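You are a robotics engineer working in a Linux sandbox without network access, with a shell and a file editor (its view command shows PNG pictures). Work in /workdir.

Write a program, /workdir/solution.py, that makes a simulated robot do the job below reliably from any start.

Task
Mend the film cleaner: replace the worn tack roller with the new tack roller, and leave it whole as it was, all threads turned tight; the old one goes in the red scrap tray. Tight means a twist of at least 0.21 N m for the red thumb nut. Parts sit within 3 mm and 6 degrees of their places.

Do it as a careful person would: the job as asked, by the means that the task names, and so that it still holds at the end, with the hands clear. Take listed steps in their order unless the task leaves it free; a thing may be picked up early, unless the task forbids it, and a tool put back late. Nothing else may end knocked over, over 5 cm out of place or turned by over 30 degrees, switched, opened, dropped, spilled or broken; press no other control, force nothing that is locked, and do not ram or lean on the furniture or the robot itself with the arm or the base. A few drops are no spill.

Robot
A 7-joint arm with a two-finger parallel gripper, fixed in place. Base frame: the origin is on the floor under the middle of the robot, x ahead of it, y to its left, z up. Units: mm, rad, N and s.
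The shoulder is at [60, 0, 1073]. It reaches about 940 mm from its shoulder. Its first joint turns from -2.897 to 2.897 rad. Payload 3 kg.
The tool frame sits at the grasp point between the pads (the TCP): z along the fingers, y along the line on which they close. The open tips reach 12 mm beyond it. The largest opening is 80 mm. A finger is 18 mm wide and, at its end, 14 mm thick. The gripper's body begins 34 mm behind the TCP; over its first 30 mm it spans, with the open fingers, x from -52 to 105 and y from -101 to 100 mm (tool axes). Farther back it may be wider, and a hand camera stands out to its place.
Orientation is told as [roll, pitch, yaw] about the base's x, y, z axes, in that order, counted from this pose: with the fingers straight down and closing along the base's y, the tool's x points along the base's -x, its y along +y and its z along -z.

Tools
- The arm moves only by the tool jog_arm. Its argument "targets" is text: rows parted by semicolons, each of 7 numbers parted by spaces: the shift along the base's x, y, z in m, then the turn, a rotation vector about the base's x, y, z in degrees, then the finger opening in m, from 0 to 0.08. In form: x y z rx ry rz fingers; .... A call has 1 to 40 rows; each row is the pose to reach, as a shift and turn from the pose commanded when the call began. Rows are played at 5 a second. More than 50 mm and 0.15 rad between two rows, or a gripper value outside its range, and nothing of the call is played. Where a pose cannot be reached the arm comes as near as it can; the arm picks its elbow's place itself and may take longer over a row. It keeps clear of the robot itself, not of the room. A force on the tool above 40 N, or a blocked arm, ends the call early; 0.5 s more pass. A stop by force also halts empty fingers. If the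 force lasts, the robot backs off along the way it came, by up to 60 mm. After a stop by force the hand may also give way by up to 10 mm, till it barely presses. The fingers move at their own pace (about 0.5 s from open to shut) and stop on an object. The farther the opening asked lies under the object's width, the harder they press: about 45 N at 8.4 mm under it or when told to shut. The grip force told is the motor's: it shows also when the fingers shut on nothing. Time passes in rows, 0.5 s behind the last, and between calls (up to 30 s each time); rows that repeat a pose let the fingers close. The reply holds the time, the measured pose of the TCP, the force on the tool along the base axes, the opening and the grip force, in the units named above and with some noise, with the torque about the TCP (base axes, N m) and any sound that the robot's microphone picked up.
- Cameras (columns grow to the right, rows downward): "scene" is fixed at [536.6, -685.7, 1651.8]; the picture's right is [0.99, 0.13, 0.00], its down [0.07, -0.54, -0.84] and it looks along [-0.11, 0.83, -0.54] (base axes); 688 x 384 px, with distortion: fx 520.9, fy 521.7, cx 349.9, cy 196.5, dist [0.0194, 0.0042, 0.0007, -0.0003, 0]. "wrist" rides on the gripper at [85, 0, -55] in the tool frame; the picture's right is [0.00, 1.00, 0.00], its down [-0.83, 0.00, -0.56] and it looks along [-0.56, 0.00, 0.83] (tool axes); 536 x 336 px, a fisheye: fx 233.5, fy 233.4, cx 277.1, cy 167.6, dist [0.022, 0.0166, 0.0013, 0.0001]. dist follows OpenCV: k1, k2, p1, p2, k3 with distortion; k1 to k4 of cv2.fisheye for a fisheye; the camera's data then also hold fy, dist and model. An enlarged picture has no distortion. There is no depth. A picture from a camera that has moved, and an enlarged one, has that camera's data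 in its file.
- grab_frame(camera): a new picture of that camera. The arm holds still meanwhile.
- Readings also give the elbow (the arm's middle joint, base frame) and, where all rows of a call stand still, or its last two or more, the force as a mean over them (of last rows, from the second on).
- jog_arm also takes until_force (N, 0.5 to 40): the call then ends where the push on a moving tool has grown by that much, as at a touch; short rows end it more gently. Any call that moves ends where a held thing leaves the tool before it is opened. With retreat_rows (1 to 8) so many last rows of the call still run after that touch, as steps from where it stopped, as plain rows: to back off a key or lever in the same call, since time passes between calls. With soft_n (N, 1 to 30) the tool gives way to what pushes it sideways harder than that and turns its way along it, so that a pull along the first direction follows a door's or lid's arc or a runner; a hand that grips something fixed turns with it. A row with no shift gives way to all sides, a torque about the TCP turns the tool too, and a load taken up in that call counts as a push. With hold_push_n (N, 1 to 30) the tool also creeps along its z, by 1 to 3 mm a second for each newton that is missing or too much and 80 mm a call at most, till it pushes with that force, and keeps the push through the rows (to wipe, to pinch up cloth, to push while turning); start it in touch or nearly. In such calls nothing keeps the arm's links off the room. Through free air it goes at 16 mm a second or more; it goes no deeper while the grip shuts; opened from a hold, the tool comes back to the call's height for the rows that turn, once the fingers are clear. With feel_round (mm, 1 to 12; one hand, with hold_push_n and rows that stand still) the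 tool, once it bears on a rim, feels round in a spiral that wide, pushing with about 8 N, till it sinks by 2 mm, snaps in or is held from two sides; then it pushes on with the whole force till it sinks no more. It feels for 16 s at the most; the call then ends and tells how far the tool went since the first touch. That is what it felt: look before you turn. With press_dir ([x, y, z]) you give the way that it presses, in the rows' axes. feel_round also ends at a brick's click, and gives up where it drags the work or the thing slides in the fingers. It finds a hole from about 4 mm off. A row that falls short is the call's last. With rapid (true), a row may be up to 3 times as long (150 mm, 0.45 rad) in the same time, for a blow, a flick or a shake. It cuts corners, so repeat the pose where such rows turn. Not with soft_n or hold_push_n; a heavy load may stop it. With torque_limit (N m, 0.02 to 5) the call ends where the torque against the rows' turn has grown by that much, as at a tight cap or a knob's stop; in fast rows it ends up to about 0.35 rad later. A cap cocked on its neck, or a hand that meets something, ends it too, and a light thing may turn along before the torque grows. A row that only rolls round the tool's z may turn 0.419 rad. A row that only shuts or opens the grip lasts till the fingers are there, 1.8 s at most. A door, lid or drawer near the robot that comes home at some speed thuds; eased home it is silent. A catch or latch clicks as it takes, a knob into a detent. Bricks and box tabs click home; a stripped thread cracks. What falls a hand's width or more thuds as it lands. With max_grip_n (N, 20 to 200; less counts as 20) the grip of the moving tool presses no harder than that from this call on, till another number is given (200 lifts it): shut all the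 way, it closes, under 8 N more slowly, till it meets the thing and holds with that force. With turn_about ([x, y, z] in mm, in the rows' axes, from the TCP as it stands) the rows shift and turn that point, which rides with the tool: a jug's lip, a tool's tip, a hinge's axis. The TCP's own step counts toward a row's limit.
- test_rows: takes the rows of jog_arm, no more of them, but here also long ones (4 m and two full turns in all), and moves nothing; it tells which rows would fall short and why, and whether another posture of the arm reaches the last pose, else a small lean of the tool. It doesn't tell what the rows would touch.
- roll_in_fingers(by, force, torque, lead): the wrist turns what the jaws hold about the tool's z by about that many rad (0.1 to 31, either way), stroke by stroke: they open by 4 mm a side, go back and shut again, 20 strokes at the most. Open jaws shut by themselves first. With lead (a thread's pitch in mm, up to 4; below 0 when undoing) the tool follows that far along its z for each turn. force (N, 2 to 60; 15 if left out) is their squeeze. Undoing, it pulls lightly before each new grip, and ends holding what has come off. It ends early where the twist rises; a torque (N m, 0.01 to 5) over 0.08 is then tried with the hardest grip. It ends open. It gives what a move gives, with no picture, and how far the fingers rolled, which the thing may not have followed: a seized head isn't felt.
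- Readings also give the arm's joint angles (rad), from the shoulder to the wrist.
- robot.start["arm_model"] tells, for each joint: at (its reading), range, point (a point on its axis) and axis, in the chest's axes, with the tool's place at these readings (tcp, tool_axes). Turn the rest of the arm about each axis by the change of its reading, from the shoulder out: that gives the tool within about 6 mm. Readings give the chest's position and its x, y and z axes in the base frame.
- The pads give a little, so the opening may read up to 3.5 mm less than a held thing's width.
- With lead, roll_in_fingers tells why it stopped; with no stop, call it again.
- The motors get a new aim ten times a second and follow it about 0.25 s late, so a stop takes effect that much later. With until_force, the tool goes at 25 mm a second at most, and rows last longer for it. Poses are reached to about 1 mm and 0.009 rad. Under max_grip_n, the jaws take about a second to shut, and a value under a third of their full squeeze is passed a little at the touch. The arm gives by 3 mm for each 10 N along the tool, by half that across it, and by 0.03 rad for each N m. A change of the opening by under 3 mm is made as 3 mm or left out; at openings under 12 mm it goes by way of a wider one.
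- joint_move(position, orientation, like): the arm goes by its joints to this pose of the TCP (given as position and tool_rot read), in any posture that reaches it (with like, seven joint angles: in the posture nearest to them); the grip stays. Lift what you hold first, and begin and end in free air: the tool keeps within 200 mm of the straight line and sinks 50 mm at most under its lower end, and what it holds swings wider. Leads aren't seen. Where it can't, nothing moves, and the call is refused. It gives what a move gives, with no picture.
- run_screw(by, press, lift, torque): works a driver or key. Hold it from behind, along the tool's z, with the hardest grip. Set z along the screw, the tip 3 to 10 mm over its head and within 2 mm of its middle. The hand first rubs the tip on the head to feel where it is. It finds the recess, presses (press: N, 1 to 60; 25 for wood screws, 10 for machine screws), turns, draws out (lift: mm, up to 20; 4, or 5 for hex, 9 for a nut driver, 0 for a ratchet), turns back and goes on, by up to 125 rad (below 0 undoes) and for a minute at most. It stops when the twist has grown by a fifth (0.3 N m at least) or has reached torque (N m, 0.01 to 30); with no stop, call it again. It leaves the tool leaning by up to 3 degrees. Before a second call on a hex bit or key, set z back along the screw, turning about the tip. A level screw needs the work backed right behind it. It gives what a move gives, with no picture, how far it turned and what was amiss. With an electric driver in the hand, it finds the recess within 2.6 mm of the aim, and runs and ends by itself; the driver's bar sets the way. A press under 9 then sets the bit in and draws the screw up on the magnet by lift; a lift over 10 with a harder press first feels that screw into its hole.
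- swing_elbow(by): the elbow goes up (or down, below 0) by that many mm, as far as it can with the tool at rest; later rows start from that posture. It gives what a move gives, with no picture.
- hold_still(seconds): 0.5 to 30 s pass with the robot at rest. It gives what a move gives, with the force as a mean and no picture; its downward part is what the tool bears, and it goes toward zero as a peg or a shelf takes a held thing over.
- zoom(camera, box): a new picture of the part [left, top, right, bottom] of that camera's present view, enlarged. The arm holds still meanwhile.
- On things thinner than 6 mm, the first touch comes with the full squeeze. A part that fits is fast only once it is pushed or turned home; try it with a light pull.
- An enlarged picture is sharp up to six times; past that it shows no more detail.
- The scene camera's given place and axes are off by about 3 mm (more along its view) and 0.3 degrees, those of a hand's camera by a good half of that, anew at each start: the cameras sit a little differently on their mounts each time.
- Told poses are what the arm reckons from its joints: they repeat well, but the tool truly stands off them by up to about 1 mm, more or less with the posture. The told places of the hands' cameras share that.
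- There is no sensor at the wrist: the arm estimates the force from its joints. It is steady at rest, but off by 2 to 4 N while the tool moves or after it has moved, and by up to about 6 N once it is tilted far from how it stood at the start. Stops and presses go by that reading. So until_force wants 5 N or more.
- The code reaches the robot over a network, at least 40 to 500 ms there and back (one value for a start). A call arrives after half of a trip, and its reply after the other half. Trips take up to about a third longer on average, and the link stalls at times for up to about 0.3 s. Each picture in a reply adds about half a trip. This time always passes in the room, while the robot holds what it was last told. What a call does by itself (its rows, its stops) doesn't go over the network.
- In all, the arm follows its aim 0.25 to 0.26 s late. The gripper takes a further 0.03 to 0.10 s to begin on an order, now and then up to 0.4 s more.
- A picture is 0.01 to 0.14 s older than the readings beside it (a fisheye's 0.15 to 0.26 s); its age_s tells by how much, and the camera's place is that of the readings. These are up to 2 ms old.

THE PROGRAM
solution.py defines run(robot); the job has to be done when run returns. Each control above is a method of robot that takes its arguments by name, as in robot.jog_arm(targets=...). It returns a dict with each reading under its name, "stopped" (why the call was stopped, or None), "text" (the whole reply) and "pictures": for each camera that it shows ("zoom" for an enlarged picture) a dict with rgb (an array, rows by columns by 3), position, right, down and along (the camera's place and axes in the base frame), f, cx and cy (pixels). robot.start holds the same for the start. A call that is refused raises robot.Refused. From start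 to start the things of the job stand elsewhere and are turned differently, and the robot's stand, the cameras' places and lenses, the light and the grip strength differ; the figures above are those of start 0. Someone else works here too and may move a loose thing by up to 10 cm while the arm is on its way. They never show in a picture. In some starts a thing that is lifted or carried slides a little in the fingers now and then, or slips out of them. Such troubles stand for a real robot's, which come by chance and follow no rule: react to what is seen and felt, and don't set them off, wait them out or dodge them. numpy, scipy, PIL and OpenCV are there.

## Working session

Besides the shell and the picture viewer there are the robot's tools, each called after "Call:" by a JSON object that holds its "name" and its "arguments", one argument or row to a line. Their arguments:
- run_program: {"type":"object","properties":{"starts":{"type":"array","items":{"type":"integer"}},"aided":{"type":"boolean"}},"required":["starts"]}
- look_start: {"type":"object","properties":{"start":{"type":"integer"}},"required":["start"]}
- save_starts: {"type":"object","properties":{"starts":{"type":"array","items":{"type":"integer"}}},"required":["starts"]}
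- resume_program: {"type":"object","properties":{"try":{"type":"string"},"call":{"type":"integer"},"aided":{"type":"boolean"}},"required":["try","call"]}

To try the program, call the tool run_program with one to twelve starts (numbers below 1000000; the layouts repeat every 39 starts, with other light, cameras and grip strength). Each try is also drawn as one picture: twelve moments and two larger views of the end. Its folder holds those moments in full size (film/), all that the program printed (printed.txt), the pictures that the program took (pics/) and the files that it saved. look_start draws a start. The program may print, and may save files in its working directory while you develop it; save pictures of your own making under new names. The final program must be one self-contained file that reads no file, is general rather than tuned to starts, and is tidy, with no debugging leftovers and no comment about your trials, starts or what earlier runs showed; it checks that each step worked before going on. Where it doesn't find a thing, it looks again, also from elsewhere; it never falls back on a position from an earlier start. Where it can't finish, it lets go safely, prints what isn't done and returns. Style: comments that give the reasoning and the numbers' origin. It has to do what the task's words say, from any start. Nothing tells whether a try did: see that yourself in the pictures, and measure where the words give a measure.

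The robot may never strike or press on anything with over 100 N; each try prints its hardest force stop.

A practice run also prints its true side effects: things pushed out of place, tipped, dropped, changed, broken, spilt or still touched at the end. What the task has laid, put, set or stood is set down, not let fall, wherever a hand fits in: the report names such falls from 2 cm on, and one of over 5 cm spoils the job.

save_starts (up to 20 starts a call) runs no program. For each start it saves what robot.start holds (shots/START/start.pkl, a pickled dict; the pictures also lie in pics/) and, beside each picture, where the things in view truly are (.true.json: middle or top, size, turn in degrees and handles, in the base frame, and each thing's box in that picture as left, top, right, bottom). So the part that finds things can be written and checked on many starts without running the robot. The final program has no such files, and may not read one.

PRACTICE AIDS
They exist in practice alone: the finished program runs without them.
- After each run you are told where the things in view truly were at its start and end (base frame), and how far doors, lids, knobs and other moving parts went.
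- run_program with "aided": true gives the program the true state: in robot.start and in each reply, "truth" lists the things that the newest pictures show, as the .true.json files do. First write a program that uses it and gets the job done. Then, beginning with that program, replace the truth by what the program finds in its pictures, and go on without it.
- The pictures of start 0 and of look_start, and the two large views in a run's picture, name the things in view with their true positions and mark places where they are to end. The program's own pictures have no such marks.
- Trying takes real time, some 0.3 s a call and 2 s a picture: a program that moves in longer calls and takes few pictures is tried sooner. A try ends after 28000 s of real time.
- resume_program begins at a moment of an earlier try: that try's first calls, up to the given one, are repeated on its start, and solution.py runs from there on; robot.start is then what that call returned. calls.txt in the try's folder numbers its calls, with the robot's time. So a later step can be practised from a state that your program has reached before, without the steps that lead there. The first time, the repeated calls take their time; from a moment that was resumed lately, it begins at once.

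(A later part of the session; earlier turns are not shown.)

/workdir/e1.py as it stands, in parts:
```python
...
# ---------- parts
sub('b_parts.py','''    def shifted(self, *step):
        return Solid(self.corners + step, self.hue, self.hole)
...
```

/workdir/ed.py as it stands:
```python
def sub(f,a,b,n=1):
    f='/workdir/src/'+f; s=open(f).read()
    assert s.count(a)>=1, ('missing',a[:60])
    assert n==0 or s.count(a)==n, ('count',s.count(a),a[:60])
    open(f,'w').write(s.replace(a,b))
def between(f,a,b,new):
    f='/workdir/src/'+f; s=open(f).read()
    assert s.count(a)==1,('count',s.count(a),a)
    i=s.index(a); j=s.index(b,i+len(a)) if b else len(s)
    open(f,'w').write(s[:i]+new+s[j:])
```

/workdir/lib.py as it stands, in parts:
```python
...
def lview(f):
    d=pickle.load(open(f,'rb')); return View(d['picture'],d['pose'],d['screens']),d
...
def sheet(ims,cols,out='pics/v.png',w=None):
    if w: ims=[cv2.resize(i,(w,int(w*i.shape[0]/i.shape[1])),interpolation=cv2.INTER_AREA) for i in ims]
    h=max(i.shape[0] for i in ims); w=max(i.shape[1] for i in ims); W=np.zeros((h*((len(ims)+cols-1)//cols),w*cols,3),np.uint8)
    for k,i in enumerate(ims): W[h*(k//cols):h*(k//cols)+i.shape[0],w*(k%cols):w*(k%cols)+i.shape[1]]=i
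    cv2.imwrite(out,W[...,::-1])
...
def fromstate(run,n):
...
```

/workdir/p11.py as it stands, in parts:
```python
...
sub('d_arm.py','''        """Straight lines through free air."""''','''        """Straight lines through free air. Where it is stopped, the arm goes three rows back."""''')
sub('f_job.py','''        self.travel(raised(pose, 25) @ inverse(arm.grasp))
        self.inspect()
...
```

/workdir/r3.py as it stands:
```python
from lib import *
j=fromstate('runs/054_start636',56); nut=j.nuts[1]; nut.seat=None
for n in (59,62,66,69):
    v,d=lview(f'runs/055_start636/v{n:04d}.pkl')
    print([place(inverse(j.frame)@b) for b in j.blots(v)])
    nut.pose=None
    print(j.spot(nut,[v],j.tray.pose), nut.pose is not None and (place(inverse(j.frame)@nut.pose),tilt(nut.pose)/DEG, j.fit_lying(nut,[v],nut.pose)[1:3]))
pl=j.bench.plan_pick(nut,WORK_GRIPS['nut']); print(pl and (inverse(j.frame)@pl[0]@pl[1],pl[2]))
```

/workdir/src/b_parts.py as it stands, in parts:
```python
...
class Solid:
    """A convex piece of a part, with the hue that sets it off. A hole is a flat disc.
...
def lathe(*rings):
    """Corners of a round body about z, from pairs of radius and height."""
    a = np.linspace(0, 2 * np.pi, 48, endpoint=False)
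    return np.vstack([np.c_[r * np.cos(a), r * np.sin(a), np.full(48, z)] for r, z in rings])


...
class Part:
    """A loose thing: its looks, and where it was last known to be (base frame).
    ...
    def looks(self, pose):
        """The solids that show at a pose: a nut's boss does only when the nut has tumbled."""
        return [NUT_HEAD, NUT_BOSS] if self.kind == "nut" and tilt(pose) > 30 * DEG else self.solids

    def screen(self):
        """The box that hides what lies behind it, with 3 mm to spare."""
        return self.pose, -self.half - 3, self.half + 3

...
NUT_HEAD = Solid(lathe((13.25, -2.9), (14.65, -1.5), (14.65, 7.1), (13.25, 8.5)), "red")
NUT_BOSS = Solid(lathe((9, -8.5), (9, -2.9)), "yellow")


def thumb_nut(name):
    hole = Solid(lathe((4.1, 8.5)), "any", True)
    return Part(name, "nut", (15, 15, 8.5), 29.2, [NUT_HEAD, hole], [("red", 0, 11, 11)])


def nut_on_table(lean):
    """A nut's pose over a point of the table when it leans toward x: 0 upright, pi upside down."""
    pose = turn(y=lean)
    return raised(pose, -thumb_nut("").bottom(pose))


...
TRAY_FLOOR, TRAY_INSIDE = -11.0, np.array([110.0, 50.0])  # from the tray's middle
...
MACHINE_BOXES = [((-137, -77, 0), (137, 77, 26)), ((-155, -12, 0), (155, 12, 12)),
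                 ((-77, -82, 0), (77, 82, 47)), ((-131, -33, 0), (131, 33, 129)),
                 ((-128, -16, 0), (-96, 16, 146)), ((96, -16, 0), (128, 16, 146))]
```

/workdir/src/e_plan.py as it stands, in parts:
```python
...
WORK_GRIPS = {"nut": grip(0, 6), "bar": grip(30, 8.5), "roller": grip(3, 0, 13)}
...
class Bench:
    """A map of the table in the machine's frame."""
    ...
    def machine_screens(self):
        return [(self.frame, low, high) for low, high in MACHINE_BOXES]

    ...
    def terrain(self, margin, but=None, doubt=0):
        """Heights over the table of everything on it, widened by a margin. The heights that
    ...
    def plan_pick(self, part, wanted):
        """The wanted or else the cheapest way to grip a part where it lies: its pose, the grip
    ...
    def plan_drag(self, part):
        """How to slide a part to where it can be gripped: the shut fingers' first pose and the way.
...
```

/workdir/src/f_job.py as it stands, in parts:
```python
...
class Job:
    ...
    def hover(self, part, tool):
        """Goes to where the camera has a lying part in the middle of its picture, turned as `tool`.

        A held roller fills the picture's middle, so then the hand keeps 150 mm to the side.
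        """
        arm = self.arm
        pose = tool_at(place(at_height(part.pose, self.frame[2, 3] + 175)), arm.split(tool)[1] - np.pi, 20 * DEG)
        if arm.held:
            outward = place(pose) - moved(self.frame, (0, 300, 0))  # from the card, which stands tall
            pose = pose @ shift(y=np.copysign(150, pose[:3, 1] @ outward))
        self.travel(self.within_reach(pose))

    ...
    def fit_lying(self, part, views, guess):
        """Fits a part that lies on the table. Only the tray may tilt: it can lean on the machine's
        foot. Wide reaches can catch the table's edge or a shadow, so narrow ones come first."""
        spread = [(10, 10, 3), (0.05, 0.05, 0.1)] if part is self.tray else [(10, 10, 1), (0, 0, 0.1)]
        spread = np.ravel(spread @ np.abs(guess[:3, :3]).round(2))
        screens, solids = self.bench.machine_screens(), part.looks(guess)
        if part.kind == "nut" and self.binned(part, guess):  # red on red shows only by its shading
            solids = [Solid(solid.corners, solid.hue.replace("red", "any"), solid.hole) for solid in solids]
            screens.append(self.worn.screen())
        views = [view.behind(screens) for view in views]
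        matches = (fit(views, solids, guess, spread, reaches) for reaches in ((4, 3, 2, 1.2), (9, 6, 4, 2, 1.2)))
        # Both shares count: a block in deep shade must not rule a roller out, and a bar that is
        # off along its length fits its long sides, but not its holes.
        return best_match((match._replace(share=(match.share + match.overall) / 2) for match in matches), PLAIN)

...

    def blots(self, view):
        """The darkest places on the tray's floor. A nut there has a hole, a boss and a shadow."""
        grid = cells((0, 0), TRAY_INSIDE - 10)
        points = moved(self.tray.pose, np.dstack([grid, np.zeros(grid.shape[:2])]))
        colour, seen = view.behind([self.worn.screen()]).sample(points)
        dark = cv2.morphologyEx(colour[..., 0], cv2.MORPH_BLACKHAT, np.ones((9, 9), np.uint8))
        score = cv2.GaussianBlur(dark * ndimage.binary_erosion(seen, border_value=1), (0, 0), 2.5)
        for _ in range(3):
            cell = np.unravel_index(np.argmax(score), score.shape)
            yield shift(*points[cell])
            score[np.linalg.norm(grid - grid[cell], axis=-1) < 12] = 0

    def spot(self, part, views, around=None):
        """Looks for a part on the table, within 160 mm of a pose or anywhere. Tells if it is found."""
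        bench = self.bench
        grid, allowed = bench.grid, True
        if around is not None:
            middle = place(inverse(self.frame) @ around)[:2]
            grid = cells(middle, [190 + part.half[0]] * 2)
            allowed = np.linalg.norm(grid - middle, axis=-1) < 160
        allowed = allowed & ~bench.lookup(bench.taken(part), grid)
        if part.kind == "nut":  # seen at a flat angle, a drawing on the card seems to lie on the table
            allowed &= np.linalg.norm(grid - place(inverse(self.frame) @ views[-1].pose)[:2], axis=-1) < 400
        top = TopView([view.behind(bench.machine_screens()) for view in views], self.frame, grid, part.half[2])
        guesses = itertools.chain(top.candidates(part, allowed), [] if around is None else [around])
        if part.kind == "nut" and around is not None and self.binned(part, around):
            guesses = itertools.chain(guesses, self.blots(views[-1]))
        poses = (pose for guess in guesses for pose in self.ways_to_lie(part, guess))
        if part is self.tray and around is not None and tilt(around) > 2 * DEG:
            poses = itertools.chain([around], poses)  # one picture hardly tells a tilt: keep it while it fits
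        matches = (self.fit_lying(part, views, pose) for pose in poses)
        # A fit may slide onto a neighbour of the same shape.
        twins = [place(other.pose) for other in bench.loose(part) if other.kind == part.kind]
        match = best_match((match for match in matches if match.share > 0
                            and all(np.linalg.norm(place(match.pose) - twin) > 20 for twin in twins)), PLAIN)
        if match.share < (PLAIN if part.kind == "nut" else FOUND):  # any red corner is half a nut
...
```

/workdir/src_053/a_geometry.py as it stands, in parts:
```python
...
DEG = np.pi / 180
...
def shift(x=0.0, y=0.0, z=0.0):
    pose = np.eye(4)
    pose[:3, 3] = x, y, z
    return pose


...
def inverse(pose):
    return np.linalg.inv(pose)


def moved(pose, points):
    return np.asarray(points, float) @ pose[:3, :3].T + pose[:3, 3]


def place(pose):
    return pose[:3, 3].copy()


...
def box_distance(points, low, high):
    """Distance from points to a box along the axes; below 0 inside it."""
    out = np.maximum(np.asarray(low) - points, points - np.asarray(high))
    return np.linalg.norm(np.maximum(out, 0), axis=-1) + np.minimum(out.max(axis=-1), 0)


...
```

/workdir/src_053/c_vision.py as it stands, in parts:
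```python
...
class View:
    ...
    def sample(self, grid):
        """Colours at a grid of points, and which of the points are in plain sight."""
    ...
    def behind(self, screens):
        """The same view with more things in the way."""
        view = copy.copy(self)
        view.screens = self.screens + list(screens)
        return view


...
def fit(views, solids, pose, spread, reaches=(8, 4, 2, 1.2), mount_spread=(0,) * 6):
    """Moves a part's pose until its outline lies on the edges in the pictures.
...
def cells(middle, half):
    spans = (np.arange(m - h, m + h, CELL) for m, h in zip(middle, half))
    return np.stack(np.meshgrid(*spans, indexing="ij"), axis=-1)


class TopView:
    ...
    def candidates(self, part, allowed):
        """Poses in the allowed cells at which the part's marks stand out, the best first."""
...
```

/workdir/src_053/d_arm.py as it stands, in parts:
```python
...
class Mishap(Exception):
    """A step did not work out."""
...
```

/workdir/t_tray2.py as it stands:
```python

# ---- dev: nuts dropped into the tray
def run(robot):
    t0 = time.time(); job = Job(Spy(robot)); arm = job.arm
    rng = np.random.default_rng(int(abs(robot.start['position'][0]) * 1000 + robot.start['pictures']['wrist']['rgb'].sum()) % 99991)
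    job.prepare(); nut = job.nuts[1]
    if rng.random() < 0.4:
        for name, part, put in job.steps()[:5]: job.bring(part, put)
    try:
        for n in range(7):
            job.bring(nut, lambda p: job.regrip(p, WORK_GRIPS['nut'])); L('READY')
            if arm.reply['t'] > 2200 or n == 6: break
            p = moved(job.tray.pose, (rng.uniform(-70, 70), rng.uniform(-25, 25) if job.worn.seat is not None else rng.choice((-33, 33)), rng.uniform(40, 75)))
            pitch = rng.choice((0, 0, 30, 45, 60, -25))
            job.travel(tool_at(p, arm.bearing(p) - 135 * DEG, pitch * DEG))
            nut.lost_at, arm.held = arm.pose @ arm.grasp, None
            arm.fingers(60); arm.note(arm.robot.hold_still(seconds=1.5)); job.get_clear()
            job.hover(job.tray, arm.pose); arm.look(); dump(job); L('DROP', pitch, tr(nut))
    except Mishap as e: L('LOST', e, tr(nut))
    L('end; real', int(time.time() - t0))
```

```bash
cd /workdir; python - <<'E'
from ed import *
sub('b_parts.py','''NUT_BOSS = Solid(lathe((9, -8.5), (9, -2.9)), "yellow")
''','''NUT_BOSS = Solid(lathe((9, -8.5), (9, -2.9)), "yellow")
NUT_HOLE = Solid(lathe((4.1, 8.5)), "any", True)
''')
sub('b_parts.py','''    hole = Solid(lathe((4.1, 8.5)), "any", True)
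    return Part(name, "nut", (15, 15, 8.5), 29.2, [NUT_HEAD, hole]''','''    return Part(name, "nut", (15, 15, 8.5), 29.2, [NUT_HEAD, NUT_HOLE]''')
between('f_job.py','''        screens, solids = self.bench.machine_screens(), part.looks(guess)''','''        # Both shares count''','''        solids = part.looks(guess)
        if part.kind == "nut" and self.binned(part, guess):  # red does not show on red
            solids = [NUT_BOSS if NUT_BOSS in solids else Solid(NUT_HOLE.corners, "not red")]
        views = [view.behind(self.bench.machine_screens()) for view in views]
        matches = (fit(views, solids, guess, spread, reaches) for reaches in ((4, 3, 2, 1.2), (9, 6, 4, 2, 1.2)))
''')
between('f_job.py','''    def blots(self, view):''','''    def spot(self''','''    def blot(self, view):
        """Where a nut's hole or boss may be in the tray: darker than round about, both along the
        tray and across it, which the shade of its walls is not."""
        grid = cells((0, 0), TRAY_INSIDE)
        points = moved(self.tray.pose, np.dstack([grid, np.full(grid.shape[:2], TRAY_FLOOR + 17)]))
        colour, seen = view.behind([self.worn.screen()]).sample(points)
        dark = np.minimum(*(cv2.morphologyEx(colour[..., 0], cv2.MORPH_BLACKHAT, np.ones(line, np.uint8))
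                            for line in ((9, 1), (1, 9))))
        score = cv2.GaussianBlur(dark * ndimage.binary_erosion(seen, iterations=2), (0, 0), 1.2)
        return shift(*points[np.unravel_index(np.argmax(score), score.shape)])

''')
sub('f_job.py','''        guesses = itertools.chain(top.candidates(part, allowed), [] if around is None else [around])
        if part.kind == "nut" and around is not None and self.binned(part, around):
            guesses = itertools.chain(guesses, self.blots(views[-1]))
''','''        guesses = top.candidates(part, allowed)
        if around is not None:
            binned = part.kind == "nut" and self.binned(part, around)
            guesses = itertools.chain(guesses, [self.blot(views[-1]) if binned else around])
''')
E
sed -i 's/print(\[place(inverse(j.frame)@b) for b in j.blots(v)\])/print(place(inverse(j.frame)@j.blot(v)))/' r3.py; time python r3.py; ./build.sh t_tray2.py
```

```text
[234.43  39.19  21.46]
True (array([234.75,  40.57,  12.97]), np.float64(180.0), (np.float64(1.0), np.float64(1.0)))
[234.43  39.19  21.46]
True (array([233.81,  39.83,  12.98]), np.float64(180.0), (np.float64(1.0), np.float64(1.0)))
[234.43  39.19  21.46]
True (array([232.48,  39.96,  12.99]), np.float64(180.0), (np.float64(0.8333333333333334), np.float64(0.8333333333333334)))
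[234.43  39.19  21.46]
True (array([234.73,  39.98,  12.97]), np.float64(180.0), (np.float64(0.9166666666666666), np.float64(0.9166666666666666)))
(array([[  0.51,  -0.85,  -0.14, 234.73],
       [ -0.82,  -0.52,   0.22,  39.98],
       [ -0.26,  -0.  ,  -0.97,  20.97],
       [  0.  ,   0.  ,   0.  ,   1.  ]]), 39.2)
real	0m48.269s
user	0m48.223s
sys	0m0.147s
```

Call:
{"name": "run_program", "arguments": {
  "starts": [0,3,9,13,19,24,27,33],
  "aided": true
}}

```text
start 0: the program ran to its end; ended at 294 s after 53 calls; force stops 0; side effects: fc nut is still touched; picture: runs/056_start0/film.png
truly, at the start (base frame, mm): new tack roller middle [142.0, 724.0, 758.0], turned -160.0 degrees; white adhesive roll middle [470.0, 491.0, 837.0], turned -45.0 degrees; yellow bridge bar middle [470.0, 491.0, 862.0], turned -45.0 degrees; red thumb nut middle [391.0, 571.0, 877.0], turned -45.0 degrees; red thumb nut middle [549.0, 412.0, 877.0], turned -45.0 degrees; worn tack roller middle [470.0, 491.0, 801.0], turned -45.0 degrees; red scrap tray top [697.0, 308.0, 744.0], turned -45.0 degrees
truly, at the end (base frame, mm): white adhesive roll middle [470.0, 491.0, 837.0], turned -45.0 degrees; yellow bridge bar middle [470.0, 491.0, 862.0], turned -45.0 degrees; red thumb nut middle [391.0, 571.0, 877.0], turned -45.0 degrees; red thumb nut middle [618.0, 310.0, 937.0], turned -42.0 degrees; worn tack roller middle [470.0, 491.0, 801.0], turned -45.0 degrees; red scrap tray top [697.0, 308.0, 744.0], turned -45.0 degrees; red scrap tray middle [697.0, 308.0, 755.0], turned -45.0 degrees; test lever middle [799.0, 169.0, 759.0], turned -43.0 degrees; leaflet middle [685.0, 622.0, 873.0], turned -37.0 degrees; test lever middle [834.0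, 134.0, 759.0], turned -47.0 degrees; test lever middle [869.0, 98.0, 759.0], turned -43.0 degrees; five-key sample panel middle [760.0, -4.0, 747.0], turned -43.0 degrees; pack of adhesive rolls middle [955.0, 467.0, 765.0], turned -42.0 degrees; test lever middle [905.0, 63.0, 759.0], turned -47.0 degrees

start 3: the program ran to its end; ended at 1003 s after 216 calls; force stops 0; side effects: none; picture: runs/056_start3/film.png
truly, at the start (base frame, mm): new tack roller middle [297.0, 751.0, 758.0], turned -50.0 degrees; white adhesive roll middle [470.0, 491.0, 837.0], turned -45.0 degrees; yellow bridge bar middle [470.0, 491.0, 862.0], turned -45.0 degrees; red thumb nut middle [391.0, 571.0, 877.0], turned -45.0 degrees; red thumb nut middle [549.0, 412.0, 877.0], turned -45.0 degrees; worn tack roller middle [470.0, 491.0, 801.0], turned -45.0 degrees; red scrap tray top [697.0, 308.0, 744.0], turned -45.0 degrees
truly, at the end (base frame, mm): new tack roller middle [297.0, 751.0, 758.0], turned -50.0 degrees; white adhesive roll middle [416.0, 269.0, 758.0], turned -45.0 degrees; yellow bridge bar middle [237.0, 472.0, 746.0], turned -45.0 degrees; red thumb nut middle [704.0, 256.0, 755.0], turned 53.0 degrees; worn tack roller middle [698.0, 307.0, 762.0], turned 135.0 degrees; red scrap tray top [697.0, 308.0, 744.0], turned -45.0 degrees; red scrap tray middle [697.0, 308.0, 755.0], turned -45.0 degrees; test lever middle [799.0, 169.0, 759.0], turned -43.0 degrees; test lever middle [834.0, 134.0, 759.0], turned -47.0 degrees; test lever middle [869.0, 98.0, 759.0], turned -43.0 degrees; five-key sample panel middle [760.0, -4.0, 747.0], turned -43.0 degrees; test lever middle [905.0, 63.0, 759.0], turned -47.0 degrees; pack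 of adhesive rolls middle [955.0, 467.0, 765.0], turned -42.0 degrees; test lever middle [940.0, 28.0, 759.0], turned -43.0 degrees; pack of rubber tips middle [1064.0, 407.0, 760.0], turned -51.0 degrees
Trying again: the hand has no room at the right thumb nut.
Trying again: the hand has no room at the right thumb nut.
Trying again: the hand has no room at the right thumb nut.
Trying again: the hand has no room at the right thumb nut.
Trying again: the hand has no room at the right thumb nut.
Trying again: the hand has no room at the right thumb nut.
Trying again: the hand has no room at the right thumb nut.
Trying again: the hand has no room at the right thumb nut.

start 9: the program ran to its end; ended at 354 s after 78 calls; force stops 0; side effects: fc nut is still touched; picture: runs/056_start9/film.png
truly, at the start (base frame, mm): new tack roller middle [369.0, 769.0, 758.0], turned -156.0 degrees; white adhesive roll middle [506.0, 456.0, 837.0], turned -45.0 degrees; yellow bridge bar middle [506.0, 456.0, 862.0], turned -45.0 degrees; red thumb nut middle [426.0, 535.0, 877.0], turned -45.0 degrees; red thumb nut middle [585.0, 377.0, 877.0], turned -45.0 degrees; worn tack roller middle [506.0, 456.0, 801.0], turned -45.0 degrees; red scrap tray top [732.0, 272.0, 744.0], turned -45.0 degrees
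truly, at the end (base frame, mm): new tack roller middle [369.0, 769.0, 758.0], turned -156.0 degrees; white adhesive roll middle [506.0, 456.0, 837.0], turned -45.0 degrees; yellow bridge bar middle [506.0, 456.0, 862.0], turned -45.0 degrees; red thumb nut middle [426.0, 535.0, 877.0], turned -45.0 degrees; red thumb nut middle [644.0, 260.0, 903.0], turned -39.0 degrees; worn tack roller middle [506.0, 456.0, 801.0], turned -45.0 degrees; red scrap tray middle [732.0, 272.0, 755.0], turned -45.0 degrees; test lever middle [834.0, 134.0, 759.0], turned -43.0 degrees; test lever middle [869.0, 98.0, 759.0], turned -47.0 degrees; leaflet middle [673.0, 608.0, 873.0], turned -39.0 degrees; test lever middle [905.0, 63.0, 759.0], turned -43.0 degrees; five-key sample panel middle [795.0, -39.0, 747.0], turned -43.0 degrees; test lever middle [940.0, 28.0, 759.0], turned -47.0 degrees; pack of adhesive rolls middle [990.0, 431.0, 765.0], turned -42.0 degrees

start 13: the program ran to its end; ended at 2465 s after 489 calls; force stops 0; side effects: fc scrap was pushed out of place; picture: runs/056_start13/film.png
truly, at the start (base frame, mm): new tack roller middle [177.0, 604.0, 758.0], turned -40.0 degrees; white adhesive roll middle [470.0, 491.0, 837.0], turned -45.0 degrees; yellow bridge bar middle [470.0, 491.0, 862.0], turned -45.0 degrees; red thumb nut middle [391.0, 571.0, 877.0], turned -45.0 degrees; red thumb nut middle [549.0, 412.0, 877.0], turned -45.0 degrees; worn tack roller middle [470.0, 491.0, 801.0], turned -45.0 degrees; red scrap tray top [697.0, 308.0, 744.0], turned -45.0 degrees
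truly, at the end (base frame, mm): new tack roller middle [177.0, 604.0, 758.0], turned -40.0 degrees; white adhesive roll middle [226.0, 694.0, 758.0], turned -45.0 degrees; yellow bridge bar middle [396.0, 291.0, 746.0], turned -45.0 degrees; red thumb nut middle [279.0, 449.0, 749.0], turned 77.0 degrees; red thumb nut middle [706.0, 317.0, 753.0], turned 84.0 degrees; worn tack roller middle [721.0, 353.0, 762.0], turned -42.0 degrees; red scrap tray top [721.0, 353.0, 744.0], turned -49.0 degrees; red scrap tray middle [721.0, 353.0, 755.0], turned -49.0 degrees; test lever middle [799.0, 169.0, 759.0], turned -44.0 degrees; test lever middle [834.0, 134.0, 759.0], turned -47.0 degrees; pack of adhesive rolls middle [955.0, 467.0, 765.0], turned -42.0 degrees; test lever middle [869.0, 98.0, 759.0], turned -44.0 degrees; test lever middle [905.0, 63.0, 759.0], turned -47.0 degrees; five-key sample panel middle [760.0, -4.0, 747.0], turned -43.0 degrees; pack of rubber tips middle [1064.0, 407.0, 760.0], turned -51.0 degrees; test lever middle [940.0, 28.0, 759.0], turned -44.0 degrees
Trying again: the right thumb nut is nowhere to be seen.
Trying again: the right thumb nut is nowhere to be seen.
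Trying again: the right thumb nut is nowhere to be seen.
Trying again: the right thumb nut is nowhere to be seen.
Trying again: the right thumb nut is nowhere to be seen.
Trying again: the right thumb nut is nowhere to be seen.
Trying again: the right thumb nut is nowhere to be seen.
Trying again: the right thumb nut is nowhere to be seen.
Trying again: the right thumb nut is nowhere to be seen.

start 19: the program ran to its end; ended at 795 s after 176 calls; force stops 0; side effects: fc nut is still touched; picture: runs/056_start19/film.png
truly, at the start (base frame, mm): new tack roller middle [255.0, 757.0, 758.0], turned -139.0 degrees; white adhesive roll middle [470.0, 562.0, 837.0], turned -45.0 degrees; yellow bridge bar middle [470.0, 562.0, 862.0], turned -45.0 degrees; red thumb nut middle [391.0, 641.0, 877.0], turned -45.0 degrees; red thumb nut middle [549.0, 483.0, 877.0], turned -45.0 degrees; worn tack roller middle [470.0, 562.0, 801.0], turned -45.0 degrees; red scrap tray top [697.0, 378.0, 744.0], turned -45.0 degrees
truly, at the end (base frame, mm): new tack roller middle [255.0, 757.0, 758.0], turned -139.0 degrees; yellow bridge bar middle [386.0, 371.0, 746.0], turned -45.0 degrees; red thumb nut middle [215.0, 583.0, 749.0], turned -76.0 degrees; red thumb nut middle [616.0, 339.0, 880.0], turned 98.0 degrees; worn tack roller middle [689.0, 371.0, 762.0], turned 134.0 degrees; red scrap tray top [697.0, 379.0, 744.0], turned -45.0 degrees; red scrap tray middle [697.0, 379.0, 755.0], turned -45.0 degrees; test lever middle [799.0, 240.0, 759.0], turned -43.0 degrees; test lever middle [834.0, 205.0, 759.0], turned -47.0 degrees; test lever middle [869.0, 169.0, 759.0], turned -43.0 degrees; five-key sample panel middle [760.0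, 67.0, 747.0], turned -43.0 degrees; test lever middle [905.0, 134.0, 759.0], turned -47.0 degrees; pack of adhesive rolls middle [955.0, 537.0, 765.0], turned -42.0 degrees; test lever middle [940.0, 98.0, 759.0], turned -43.0 degrees

start 24: the program ran to its end; ended at 296 s after 55 calls; force stops 0; side effects: fc nut is still touched; picture: runs/056_start24/film.png
truly, at the start (base frame, mm): new tack roller middle [251.0, 768.0, 758.0], turned 54.0 degrees; white adhesive roll middle [506.0, 598.0, 837.0], turned -45.0 degrees; yellow bridge bar middle [506.0, 598.0, 862.0], turned -45.0 degrees; red thumb nut middle [426.0, 677.0, 877.0], turned -45.0 degrees; red thumb nut middle [585.0, 518.0, 877.0], turned -45.0 degrees; worn tack roller middle [506.0, 598.0, 801.0], turned -45.0 degrees; red scrap tray top [732.0, 414.0, 744.0], turned -45.0 degrees
truly, at the end (base frame, mm): new tack roller middle [251.0, 768.0, 758.0], turned 54.0 degrees; white adhesive roll middle [506.0, 598.0, 837.0], turned -45.0 degrees; yellow bridge bar middle [506.0, 598.0, 862.0], turned -45.0 degrees; red thumb nut middle [662.0, 392.0, 916.0], turned -52.0 degrees; worn tack roller middle [506.0, 598.0, 801.0], turned -45.0 degrees; red scrap tray top [732.0, 414.0, 744.0], turned -45.0 degrees; red scrap tray middle [732.0, 414.0, 755.0], turned -45.0 degrees; test lever middle [834.0, 275.0, 759.0], turned -44.0 degrees; test lever middle [869.0, 240.0, 759.0], turned -47.0 degrees; test lever middle [905.0, 205.0, 759.0], turned -44.0 degrees; five-key sample panel middle [795.0, 103.0, 747.0], turned -43.0 degrees; test lever middle [940.0, 169.0, 759.0], turned -47.0 degrees; pack of adhesive rolls middle [990.0, 573.0, 765.0], turned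 -42.0 degrees; leaflet middle [625.0, 807.0, 873.0], turned -49.0 degrees; test lever middle [975.0, 134.0, 759.0], turned -44.0 degrees

start 27: the program ran to its end; ended at 300 s after 48 calls; force stops 0; side effects: fc nut on the floor; picture: runs/056_start27/film.png
truly, at the start (base frame, mm): new tack roller middle [362.0, 753.0, 758.0], turned 103.0 degrees; white adhesive roll middle [541.0, 562.0, 837.0], turned -45.0 degrees; yellow bridge bar middle [541.0, 562.0, 862.0], turned -45.0 degrees; red thumb nut middle [462.0, 641.0, 877.0], turned -45.0 degrees; red thumb nut middle [620.0, 483.0, 877.0], turned -45.0 degrees; worn tack roller middle [541.0, 562.0, 801.0], turned -45.0 degrees; red scrap tray top [684.0, 412.0, 747.0], turned -135.0 degrees
truly, at the end (base frame, mm): new tack roller middle [362.0, 753.0, 758.0], turned 103.0 degrees; white adhesive roll middle [541.0, 562.0, 837.0], turned -45.0 degrees; yellow bridge bar middle [541.0, 562.0, 862.0], turned -45.0 degrees; worn tack roller middle [541.0, 562.0, 801.0], turned -45.0 degrees; red scrap tray top [684.0, 412.0, 747.0], turned -135.0 degrees; red scrap tray middle [684.0, 412.0, 759.0], turned -135.0 degrees

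start 33: the program ran to its end; ended at 281 s after 47 calls; force stops 0; side effects: fc nut on the floor; picture: runs/056_start33/film.png
truly, at the start (base frame, mm): new tack roller middle [355.0, 609.0, 758.0], turned 139.0 degrees; white adhesive roll middle [541.0, 421.0, 837.0], turned -45.0 degrees; yellow bridge bar middle [541.0, 421.0, 862.0], turned -45.0 degrees; red thumb nut middle [462.0, 500.0, 877.0], turned -45.0 degrees; red thumb nut middle [620.0, 342.0, 877.0], turned -45.0 degrees; worn tack roller middle [541.0, 421.0, 801.0], turned -45.0 degrees; red scrap tray top [767.0, 237.0, 744.0], turned -45.0 degrees
truly, at the end (base frame, mm): new tack roller middle [355.0, 609.0, 758.0], turned 139.0 degrees; white adhesive roll middle [541.0, 421.0, 837.0], turned -45.0 degrees; yellow bridge bar middle [541.0, 421.0, 862.0], turned -45.0 degrees; red thumb nut middle [462.0, 500.0, 877.0], turned -45.0 degrees; red thumb nut middle [370.0, -28.0, 371.0], turned 13.0 degrees; worn tack roller middle [541.0, 421.0, 801.0], turned -45.0 degrees; red scrap tray top [767.0, 237.0, 744.0], turned -45.0 degrees; red scrap tray middle [767.0, 237.0, 755.0], turned -45.0 degrees; test lever middle [869.0, 98.0, 759.0], turned -44.0 degrees; leaflet middle [594.0, 652.0, 873.0], turned -44.0 degrees; test lever middle [905.0, 63.0, 759.0], turned -47.0 degrees
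```

```bash
cd /workdir; for k in 0 9 24 19 27 33; do echo "-- $k"; tail -n 7 runs/056_start$k/log.txt | cut -c1-260; done; for k in 3 13; do echo "-- $k"; grep -E "DROP|READY|LOST|spot right.*True|plan_pick|plan_drag" runs/056_start$k/log.txt | tail -n +1 | cut -c1-200 | head -16; done
```

```text
-- 0
  273.8 #48  close_on right thumb nut 28.3 43.3 (112.8 -0.3 156.6|r0.2 p-0.7 y122.1)
  278.7 #51  inspect (112.1 0.0 164.7|r0.2 p-0.7 y122.1) (0.98, 0.99) n 1 hold [-0.2  0.   6.8] tool (112.3 -0.3 171.5|r0.2 p-0.7 y122.1) ['T(-112 0 138 y-0 t0)', 'T(113 0 165 y167 t1)']
  278.7 #51 READY
  278.7 #51 route 5 201 (235.9 5.4 73.4|r0.0 p-60.0 y-60.5)
  288.0 #53 > jog_arm {}  ['out of reach, approached as far as the arm can: row 21 (row 21: the arm is stretched; short by 18.0 mm and 0.0 rad)'] [0.0, 1.0, -3.3] 28.3  z 939.8 j3,7 [0.106, -0.754]   293.4
  293.4 #53 LOST the arm does not reach the place ['T(-112 0 138 y-0 t0)', 'T(233 -24 198 y3 t61)']
  293.4 #53 end; real 217
-- 9
  342.7 #75  close_on right thumb nut 29.1 35.1 (268.7 43.9 19.1|r-0.3 p-0.2 y-76.8)
  344.6 #76 READY
  344.6 #76 route 5 166 (257.7 28.2 63.9|r0.0 p-60.0 y-65.6)
  344.6 #77 > jog_arm {}  ['out of reach, approached as far as the arm can: row 39 (row 39: the arm is stretched; short by 10.0 mm and 0.0 rad)'] [0.0, -1.3, 1.0] 29.1  z 906.6 j3,7 [0.044, -0.728]   353.4
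  353.4 #78 > jog_arm {}  ['out of reach, approached as far as the arm can: row 1 (row 1: the arm is stretched; short by 19.0 mm and 0.0 rad)'] [0.0, -1.3, 1.0] 29.1  z 906.8 j3,7 [0.044, -0.726]   354.2
  354.2 #78 LOST the arm does not reach the place ['T(-112 -0 137 y-0 t0)', 'T(236 -41 163 y6 t60)']
  354.2 #78 end; real 247
-- 24
  278.4 #50  close_on right thumb nut 28.5 36.9 (111.5 -0.3 157.4|r-0.5 p0.6 y115.4)
  283.6 #53  inspect (112.0 -0.0 164.6|r-0.5 p0.6 y115.4) (0.97, 0.98) n 1 hold [-0.   0.   7.9] tool (111.9 -0.0 172.6|r-0.5 p0.6 y115.4) ['T(-112 0 138 y-0 t0)', 'T(112 -0 165 y160 t1)']
  283.6 #53 READY
  283.6 #53 route 5 183 (271.3 49.7 87.9|r0.0 p-30.0 y-56.8)
  293.1 #55 > jog_arm {}  ['out of reach, approached as far as the arm can: row 9 (row 9: the arm is stretched; short by 8.0 mm and 0.0 rad)'] [0.7, -2.4, 0.7] 28.5  z 922.5 j3,7 [0.091, -0.707]   295.7
  295.7 #55 LOST the arm does not reach the place ['T(-112 0 138 y-0 t0)', 'T(256 -35 177 y-8 t29)']
  295.7 #55 end; real 215
-- 19
  780.7 #172  settle (194.6 -120.3 43.4|r-0.2 p-0.1 y-57.7) want (194.3 -120.2 44.4|r0.0 p0.0 y-57.7) j3 0.257
  786.6 #174  close_on right thumb nut 28.6 44.0 (194.3 -120.8 14.9|r-0.2 p-0.1 y-57.7)
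  788.9 #175 READY
  788.9 #175 route 5 144 (289.1 63.2 56.1|r0.0 p-60.0 y-58.6)
  788.9 #176 > jog_arm {}  ['out of reach, approached as far as the arm can: row 22 (row 22: the arm is stretched; short by 4.0 mm and 0.017 rad)'] [1.6, -0.8, -1.5] 28.6  z 884.3 j3,7 [0.068, -0.682]   794.6
  794.6 #176 LOST the arm does not reach the place ['T(-196 -166 9 y-31 t0)', 'T(261 -54 140 y143 t55)']
  794.6 #176 end; real 545
-- 27
  286.0 #44  close_on right thumb nut 28.6 40.2 (111.7 0.3 155.9|r-0.5 p0.3 y113.1)
  291.4 #47  inspect (111.7 0.8 165.4|r-0.5 p0.3 y113.1) (0.91, 0.96) n 1 hold [-0.1  0.   5.6] tool (111.7 0.7 171.0|r-0.5 p0.3 y113.1) ['T(-112 0 137 y0 t0)', 'T(112 0 165 y158 t1)']
  291.4 #47 READY
  291.4 #47 route 5 180 (236.6 54.8 85.1|r0.0 p-45.0 y-57.8)
  291.4 #48 > jog_arm {} stopped in row 33: the held thing left the tool ['heard: thud'] [0.1, 4.1, 0.2] 0.0  z 920.2 j3,7 [0.6, -1.963]   299.6
  299.6 #48 LOST the right thumb nut is not in the fingers ['T(-112 0 137 y0 t0)', 'T(277 -386 -308 y24 t28)']
  299.6 #48 end; real 217
-- 33
  270.1 #43  close_on right thumb nut 28.6 43.0 (111.6 0.1 155.6|r-0.6 p-0.4 y112.0)
  274.7 #46  inspect (111.8 0.1 165.5|r-0.6 p-0.4 y112.0) (0.91, 0.96) n 1 hold [-0.3  0.   4.5] tool (111.9 -0.2 170.0|r-0.6 p-0.4 y112.0) ['T(-112 0 137 y0 t0)', 'T(112 -1 165 y158 t1)']
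  274.7 #46 READY
  274.7 #46 route 5 183 (235.8 5.9 86.9|r0.0 p-45.0 y-68.4)
  274.7 #47 > jog_arm {} stopped in row 30: the held thing left the tool ['heard: thud'] [-0.2, -0.2, 2.5] 0.0  z 923.7 j3,7 [0.595, -1.927]   281.2
  281.2 #47 LOST the right thumb nut is not in the fingers ['T(-112 0 137 y0 t0)', 'T(195 -425 -314 y10 t86)']
  281.2 #47 end; real 185
-- 3
  537.9 #82  spot right thumb nut True (194.1 -119.2 8.5|r0.0 p0.0 y-0.9) (1.0, 1.0) n 3 ['T(-269 -75 10 y167 t0)', 'T(196 -119 10 y135 t0)']
  700.2 #155  plan_pick (194.1 -119.2 14.5|r0.0 p0.0 y-60.9) 51.2
  712.9 #159  spot right thumb nut True (195.5 -119.2 8.5|r0.0 p0.0 y2.5) (1.0, 1.0) n 4 ['T(-269 -75 10 y167 t0)', 'T(196 -119 10 y135 t0)']
  712.9 #159  plan_pick (195.5 -119.2 14.5|r0.0 p0.0 y-57.5) 51.2
  727.9 #167 READY
  747.2 #175 DROP -25 ['T(-269 -75 10 y167 t0)', 'T(332 -1 16 y98 t25)']
  761.5 #184  spot right thumb nut True (329.1 -1.9 13.4|r0.0 p0.0 y-7.2) (1.0, 1.0) n 211 ['T(-269 -75 10 y167 t0)', 'T(332 -1 16 y98 t25)']
  761.5 #184  plan_pick None
  783.8 #187  spot right thumb nut True (329.3 -2.6 13.4|r0.0 p0.0 y8.6) (1.0, 1.0) n 211 ['T(-269 -75 10 y167 t0)', 'T(332 -1 16 y98 t25)']
  783.8 #187  plan_pick None
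  783.8 #187    !! plan_drag the hand has no room at the right thumb nut
  808.4 #188  plan_pick None
  812.1 #191  spot right thumb nut True (328.8 -2.0 13.4|r0.0 p0.0 y8.7) (1.0, 1.0) n 211 ['T(-269 -75 10 y167 t0)', 'T(332 -1 16 y98 t25)']
  812.1 #191  plan_pick None
  812.1 #191    !! plan_drag the hand has no room at the right thumb nut
  836.8 #192  plan_pick None
-- 13
  539.3 #78  spot right thumb nut True (194.4 -120.4 8.5|r0.0 p0.0 y-1.5) (1.0, 1.0) n 3 ['T(-106 -165 9 y122 t0)', 'T(194 -120 9 y135 t0)']
  704.1 #150  plan_pick (194.4 -120.4 14.5|r0.0 p0.0 y-61.5) 51.2
  711.5 #153  spot right thumb nut True (195.4 -120.3 8.5|r0.0 p0.0 y2.2) (1.0, 1.0) n 4 ['T(-106 -165 9 y122 t0)', 'T(194 -120 9 y135 t0)']
  711.5 #153  plan_pick (195.4 -120.3 14.5|r0.0 p0.0 y-57.8) 51.2
  727.5 #161 READY
  747.3 #168 DROP 0 ['T(-106 -165 9 y122 t0)', 'T(267 64 13 y135 t0)']
  761.7 #177  spot right thumb nut True (268.7 63.5 12.6|r0.0 p0.0 y8.1) (1.0, 1.0) n 159 ['T(-106 -165 9 y122 t0)', 'T(267 64 13 y135 t0)']
  761.7 #177  plan_pick None
  779.5 #180  spot right thumb nut True (268.8 63.5 12.6|r0.0 p0.0 y7.6) (1.0, 1.0) n 211 ['T(-106 -165 9 y122 t0)', 'T(267 64 13 y135 t0)']
  779.5 #180  plan_pick None
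  779.5 #180   plan_drag (268.8 63.5 34.2|r0.0 p0.0 y-82.4) [20.25 67.01  0.  ]
  820.1 #185  plan_pick (235.7 125.2 18.6|r0.0 p0.0 y-82.4) 51.2
  977.4 #213  plan_pick None
  981.9 #216  spot right thumb nut True (255.7 114.6 13.4|r0.0 p0.0 y-11.3) (1.0, 1.0) n 211 ['T(-106 -165 9 y122 t0)', 'T(254 116 13 y132 t0)']
  981.9 #216  plan_pick None
 1002.8 #219  spot right thumb nut True (255.2 114.1 13.4|r0.0 p0.0 y-10.6) (1.0, 1.0) n 211 ['T(-106 -165 9 y122 t0)', 'T(254 116 13 y132 t0)']
```

```bash
cd /workdir; python - <<'E'
from ed import *
sub('f_job.py','''        guesses = top.candidates(part, allowed)
        if around is not None:
            binned = part.kind == "nut" and self.binned(part, around)
            guesses = itertools.chain(guesses, [self.blot(views[-1]) if binned else around])
''','''        guesses = itertools.chain(top.candidates(part, allowed), [] if around is None else [around])
        if part.kind == "nut" and around is not None and self.binned(part, around):
            guesses = itertools.chain([self.blot(views[-1])], guesses)
''')
sub('f_job.py','''        arm = self.arm
        tool, way = self.bench.plan_drag(part)
''','''        arm = self.arm
        if self.binned(part, part.pose):  # the tray would slide along
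            raise Mishap(f"the hand has no room at the {part.name} in the tray")
        tool, way = self.bench.plan_drag(part)
''')
E
sed -i 's/    if rng.random() < 0.4:/    if False:/; s/pitch = rng.choice((0, 0, 30, 45, 60, -25))/pitch = rng.choice((0, 0, 20, -20, -35))/; s/job.travel(tool_at(p, arm.bearing(p) - 135 \* DEG, pitch \* DEG))/job.travel(job.within_reach(tool_at(p, arm.bearing(p) - 135 * DEG, pitch * DEG)))/; s/rng.uniform(-70, 70)/rng.uniform(-70, 30)/' t_tray2.py
cat > t_lost.py <<'E'

_prep0 = Job.prepare
def _prep1(j):
    _prep0(j); n = j.nuts[1]; n.seat = None; n.lost_at = j.frame @ shift(160, -100, 170); j.arm.opening = 0
Job.prepare = _prep1
E
./res.sh runs/054_start636 56 1 t_lost.py
```

```text
(no output)
```

Call:
{"name": "resume_program", "arguments": {
  "try": "054_start636",
  "call": 68
}}

```text
start 636: the program ran to its end; ended at 1341 s after 358 calls; force stops 0; side effects: none; picture: runs/057_start636/film.png
truly, at the start (base frame, mm): new tack roller middle [268.0, 789.0, 758.0], turned 10.0 degrees; white adhesive roll middle [435.0, 527.0, 837.0], turned -45.0 degrees; yellow bridge bar middle [435.0, 527.0, 862.0], turned -45.0 degrees; red thumb nut middle [356.0, 606.0, 877.0], turned -45.0 degrees; red thumb nut middle [514.0, 448.0, 877.0], turned -45.0 degrees; worn tack roller middle [435.0, 527.0, 801.0], turned -45.0 degrees; red scrap tray top [661.0, 343.0, 744.0], turned -45.0 degrees
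truly, at the end (base frame, mm): new tack roller middle [435.0, 526.0, 801.0], turned -45.0 degrees; white adhesive roll middle [435.0, 527.0, 837.0], turned -45.0 degrees; yellow bridge bar middle [436.0, 527.0, 862.0], turned -45.0 degrees; red thumb nut middle [305.0, 621.0, 749.0], turned 51.0 degrees; red thumb nut middle [587.0, 195.0, 749.0], turned 46.0 degrees; worn tack roller middle [663.0, 343.0, 762.0], turned -45.0 degrees; red scrap tray top [662.0, 343.0, 744.0], turned -45.0 degrees
Done: take off the right thumb nut.
Done: take off the bridge bar.
Done: take off the white adhesive roll.
Done: lay the worn tack roller in the tray.
Done: put in the new tack roller.
Done: put in the white adhesive roll.
Done: put in the bridge bar.
Trying again: the left thumb nut is not in the fingers.
Trying again: the hand has no room at the left thumb nut.
Trying again: the hand has no room at the left thumb nut.
Trying again: the hand has no room at the left thumb nut.
Trying again: the hand has no room at the left thumb nut.
Trying again: the hand has no room at the left thumb nut.
Trying again: the hand has no room at the left thumb nut.
Trying again: the hand has no room at the left thumb nut.
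Stopped: the left thumb nut could not be brought to its place. Not done: tighten the left thumb nut; tighten the right thumb nut.
```

```bash
cd /workdir; sed -n '/===== left/,$p' runs/057_start636/log.txt | sed -n 1,32p | cut -c1-220; ls runs/057_start636/state*; python - <<'E'
from lib import *
fs=sorted(glob.glob('runs/057_start636/v*.pkl'))[-2:]
sheet([cv2.resize(lview(f)[0].picture['rgb'],None,fx=1.5,fy=1.5,interpolation=cv2.INTER_CUBIC) for f in fs],2)
E
```

```text
 1228.2 #364 ===== left thumb nut
 1228.2 #364 pick left thumb nut (64.9 -679.9 -733.2|r0.0 p0.0 y45.0)
 1228.2 #364  plan_pick (-254.8 -75.1 14.5|r0.0 p0.0 y-1.3) 51.2
 1228.2 #364  route 3 176 (-254.8 -75.1 175.0|r0.0 p-20.0 y-1.3)
 1235.8 #367  spot left thumb nut True (-253.3 -75.5 8.5|r0.0 p0.0 y1.5) (1.0, 1.0) n 4 
 1235.8 #367  plan_pick (-253.3 -75.5 14.5|r0.0 p0.0 y1.5) 51.2
 1235.8 #367  route 3 60 (-253.3 -75.5 59.5|r0.0 p0.0 y1.5)
 1242.0 #371  settle (-253.9 -75.5 43.1|r-0.2 p0.2 y1.8) want (-254.3 -75.7 44.3|r0.0 p0.0 y2.1) j3 0.265
 1247.5 #373  close_on left thumb nut 29.1 44.5 (-255.2 -75.1 14.8|r-0.2 p0.2 y1.8)
 1249.6 #374 screw_on left thumb nut
 1249.6 #374  route 3 181 (-112.8 0.4 162.0|r-0.2 p0.2 y-26.0)
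 1249.6 #375  > jog_arm {} stopped in row 15: the held thing left the tool ['heard: thud'] [0.8, 0.6, -1.5] 0.0  z 919.7 j3,7 [0.227, -0.744]   1253.4
 1253.4 #375  !! screw_on the left thumb nut is not in the fingers
 1253.4 #375 get_clear
 1254.9 #376 recover left thumb nut
 1254.9 #376   route 3 190 (-112.0 -35.0 190.0|r0.0 p0.0 y-90.0)
 1260.3 #379   route 3 190 (-112.0 30.0 190.0|r0.0 p0.0 y-90.0)
 1264.0 #382  on_machine left thumb nut False (0.11, 0.11) n 5 
 1264.0 #382  route 3 180 (-132.3 -10.9 175.0|r0.0 p-20.0 y-90.3)
 1267.9 #385  spot left thumb nut True (-158.7 -26.0 8.5|r0.0 p0.0 y3.2) (1.0, 1.0) n 3 
 1267.9 #385 pick left thumb nut (64.9 -679.9 -733.2|r0.0 p0.0 y45.0)
 1267.9 #385  plan_pick None
 1267.9 #385  route 3 180 (-158.7 -26.0 175.0|r0.0 p-20.0 y-90.2)
 1272.1 #388  spot left thumb nut True (-158.5 -26.2 8.5|r0.0 p0.0 y-1.6) (1.0, 1.0) n 3 
 1272.1 #388  plan_pick None
 1272.1 #388  drag left thumb nut
 1272.1 #388    !! plan_drag the hand has no room at the left thumb nut
 1272.1 #388   !! drag the hand has no room at the left thumb nut
 1272.1 #388  !! pick the hand has no room at the left thumb nut
 1272.1 #388 get_clear
 1278.5 #389 pick left thumb nut (64.9 -679.9 -733.2|r0.0 p0.0 y45.0)
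 1278.5 #389  plan_pick None
runs/057_start636/state0056.pkl
runs/057_start636/state0115.pkl
runs/057_start636/state0139.pkl
runs/057_start636/state0166.pkl
runs/057_start636/state0192.pkl
runs/057_start636/state0259.pkl
runs/057_start636/state0302.pkl
runs/057_start636/state0364.pkl
```

View /workdir/pics/v.png

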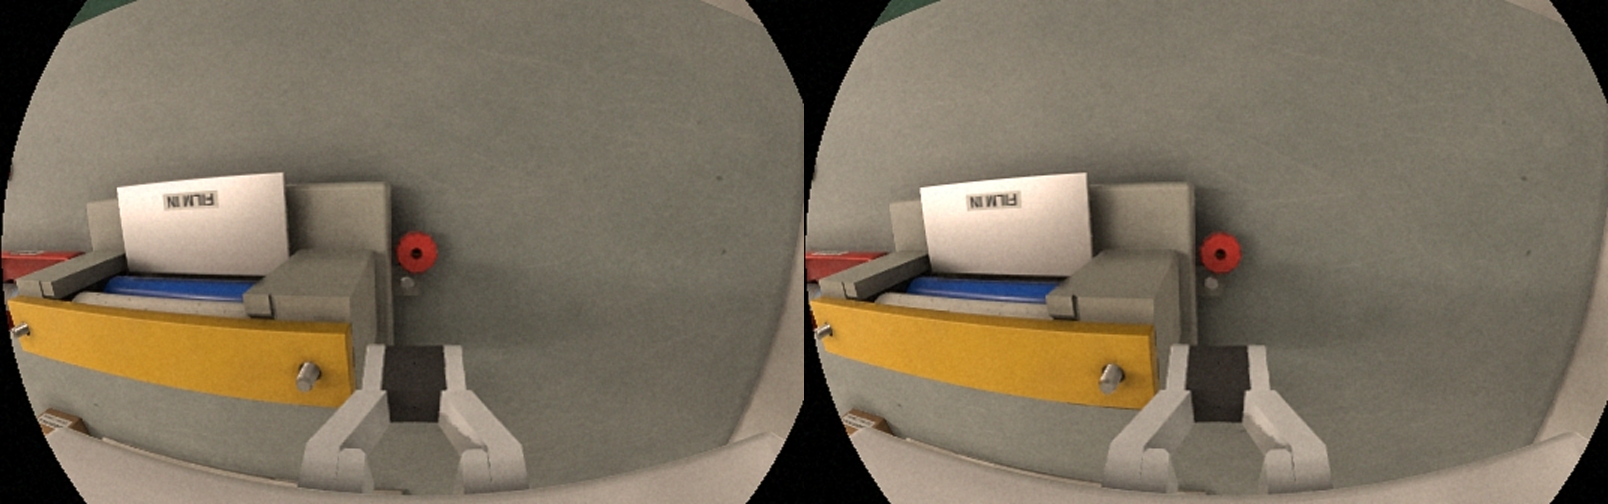

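```bash
cd /workdir; cat > r4.py <<'E'
from lib import *
import time
j=fromstate('runs/057_start636',364); b=j.bench; nut=j.nuts[0]; j.nuts[1].pose=None
lean=float(sys.argv[1])*DEG
T=b.terrain(0,nut); ct={}
_t=Bench.terrain
def terr(self,margin,but=None,doubt=0):
    if (margin,doubt) not in ct: ct[margin,doubt]=_t(self,margin,but,doubt)
    return ct[margin,doubt]
Bench.terrain=terr
_g=grips; cg={}
def grips(part,rolls=None):
    if 'g' not in cg: cg['g']=_g(part)
    return cg['g']
us=range(-200,201,8) if len(sys.argv)<3 else range(*map(int,sys.argv[2:5]))
for v in range(120,-121,-8):
    row=''
    for u in us:
        d=min(box_distance(np.array([u,v]),lo[:2],hi[:2]) for lo,hi in MACHINE_BOXES)
        dt=box_distance(place(inverse(j.tray.pose)@j.frame@shift(u,v,0))[:2],-j.tray.half[:2]+3,j.tray.half[:2]-3)
        if d<14 or dt<14: row+='#' if min(d,dt)<0 else ' '; continue
        if d>45: row+='.'; continue
        nut.pose=j.frame@shift(u,v,0)@nut_on_table(lean)
        pl=b.plan_pick(nut,WORK_GRIPS['nut'])
        if pl: row+='w' if pl[1] is WORK_GRIPS['nut'] else 'p'
        else:
            try: b.plan_drag(nut); row+='d'
            except Mishap: row+='X'
    print('%5d'%v,row,flush=True)
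E
(time python r4.py 0 > o1.txt 2>&1) 2>&1 | grep real & python r4.py 180 > o2.txt 2>&1; wait; paste o1.txt o2.txt
```

```text
real	3m29.550s
  120 .......ppppppwwppwwwwwpwwwwwpppppwwwwwpppppw.......	  120 .......ppppppppppppppppppppppppppppppppppppp.......
  112 .....dddpwwppwwwwwwwwppwwwwwpppwwwwwpppwwppwww.....	  112 .....dddpppppppppppppppppppppppppppppppppppppp.....
  104 ....dpwwwwwwwwwwwwwwwppwwwwwpppwwwwwpwwwwwwwwww....	  104 ....dpppppppppppppppppppppppppppppppppppppppppp....
   96 ...wwwpwwwdddddddddddddddddddddddddddddpppddpdd    	   96 ...pppppppdddddddddddddddddddddddddddddpppddpdd    
   88 ...wwww                                     pd     	   88 ...pppp                                     pd     
   80 ...wpwp         ###################         pd  ###	   80 ...pppp         ###################         pd  ###
   72 ...wppp ################################### pX  ###	   72 ...pppp ################################### pX  ###
   64 ...pppp ################################### pX  ###	   64 ...pppp ################################### pX  ###
   56 ...pppp ################################### pX  ###	   56 ...pppp ################################### pX  ###
   48 ...pXXX ################################### XX  ###	   48 ...pXXX ################################### XX  ###
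   40 ..pdXXX ################################### XX  ###	   40 ..pdXXX ################################### XX  ###
   32 .ppXXXX ################################### XX  ###	   32 .ppXXXX ################################### XX  ###
   24 .ppXX   ###################################     ###	   24 .ppXX   ###################################     ###
   16 .ppX    ###################################     ###	   16 .ppX    ###################################     ###
    8 pppp  #######################################   ###	    8 pppp  #######################################   ###
    0 pppp  #######################################   ###	    0 pppp  #######################################   ###
   -8 pppp  #######################################   ###	   -8 pppp  #######################################   ###
  -16 .ppp    ###################################     ###	  -16 .ppp    ###################################     ###
  -24 .pppX   ###################################        	  -24 .pppX   ###################################        
  -32 .pppXXX ################################### XXX    	  -32 .pppXXX ################################### XXX    
  -40 ..ppXXX ################################### XXXdd..	  -40 ..ppXXX ################################### XXXdd..
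  -48 ...pXXX ################################### XXXd...	  -48 ...pXXX ################################### XXXd...
  -56 ...pppp ################################### pXXd...	  -56 ...pppp ################################### pXXd...
  -64 ...wppp ################################### pddp...	  -64 ...pppp ################################### pddp...
  -72 ...pppp ################################### pppw...	  -72 ...pppp ################################### pppp...
  -80 ...ppwp         ###################         pppw...	  -80 ...pppp         ###################         pppp...
  -88 ...pppw                                     wwww...	  -88 ...pppp                                     pppp...
  -96 ...wwppwwwppdddddddddddddddddddddddddddpppwwwwww...	  -96 ...pppppppppdddddddddddddddddddddddddddppppppppp...
 -104 ....wpwwwwwwwwwwwpppwwwwwwwwwwwwwwwwwwwwwwwwwww....	 -104 ....ppppppppppppppppppppppppppppppppppppppppppp....
 -112 .....pwwwpwwwwwwwwpwwwwwwwwwwwwwwwwwwwwwwwwwww.....	 -112 .....ppppppppppppppppppppppppppppppppppppppppp.....
 -120 .......wwwwwwwwwwwwwwwwwwwwwwwwwwwwwwwwwwwww.......	 -120 .......ppppppppppppppppppppppppppppppppppppp.......
```

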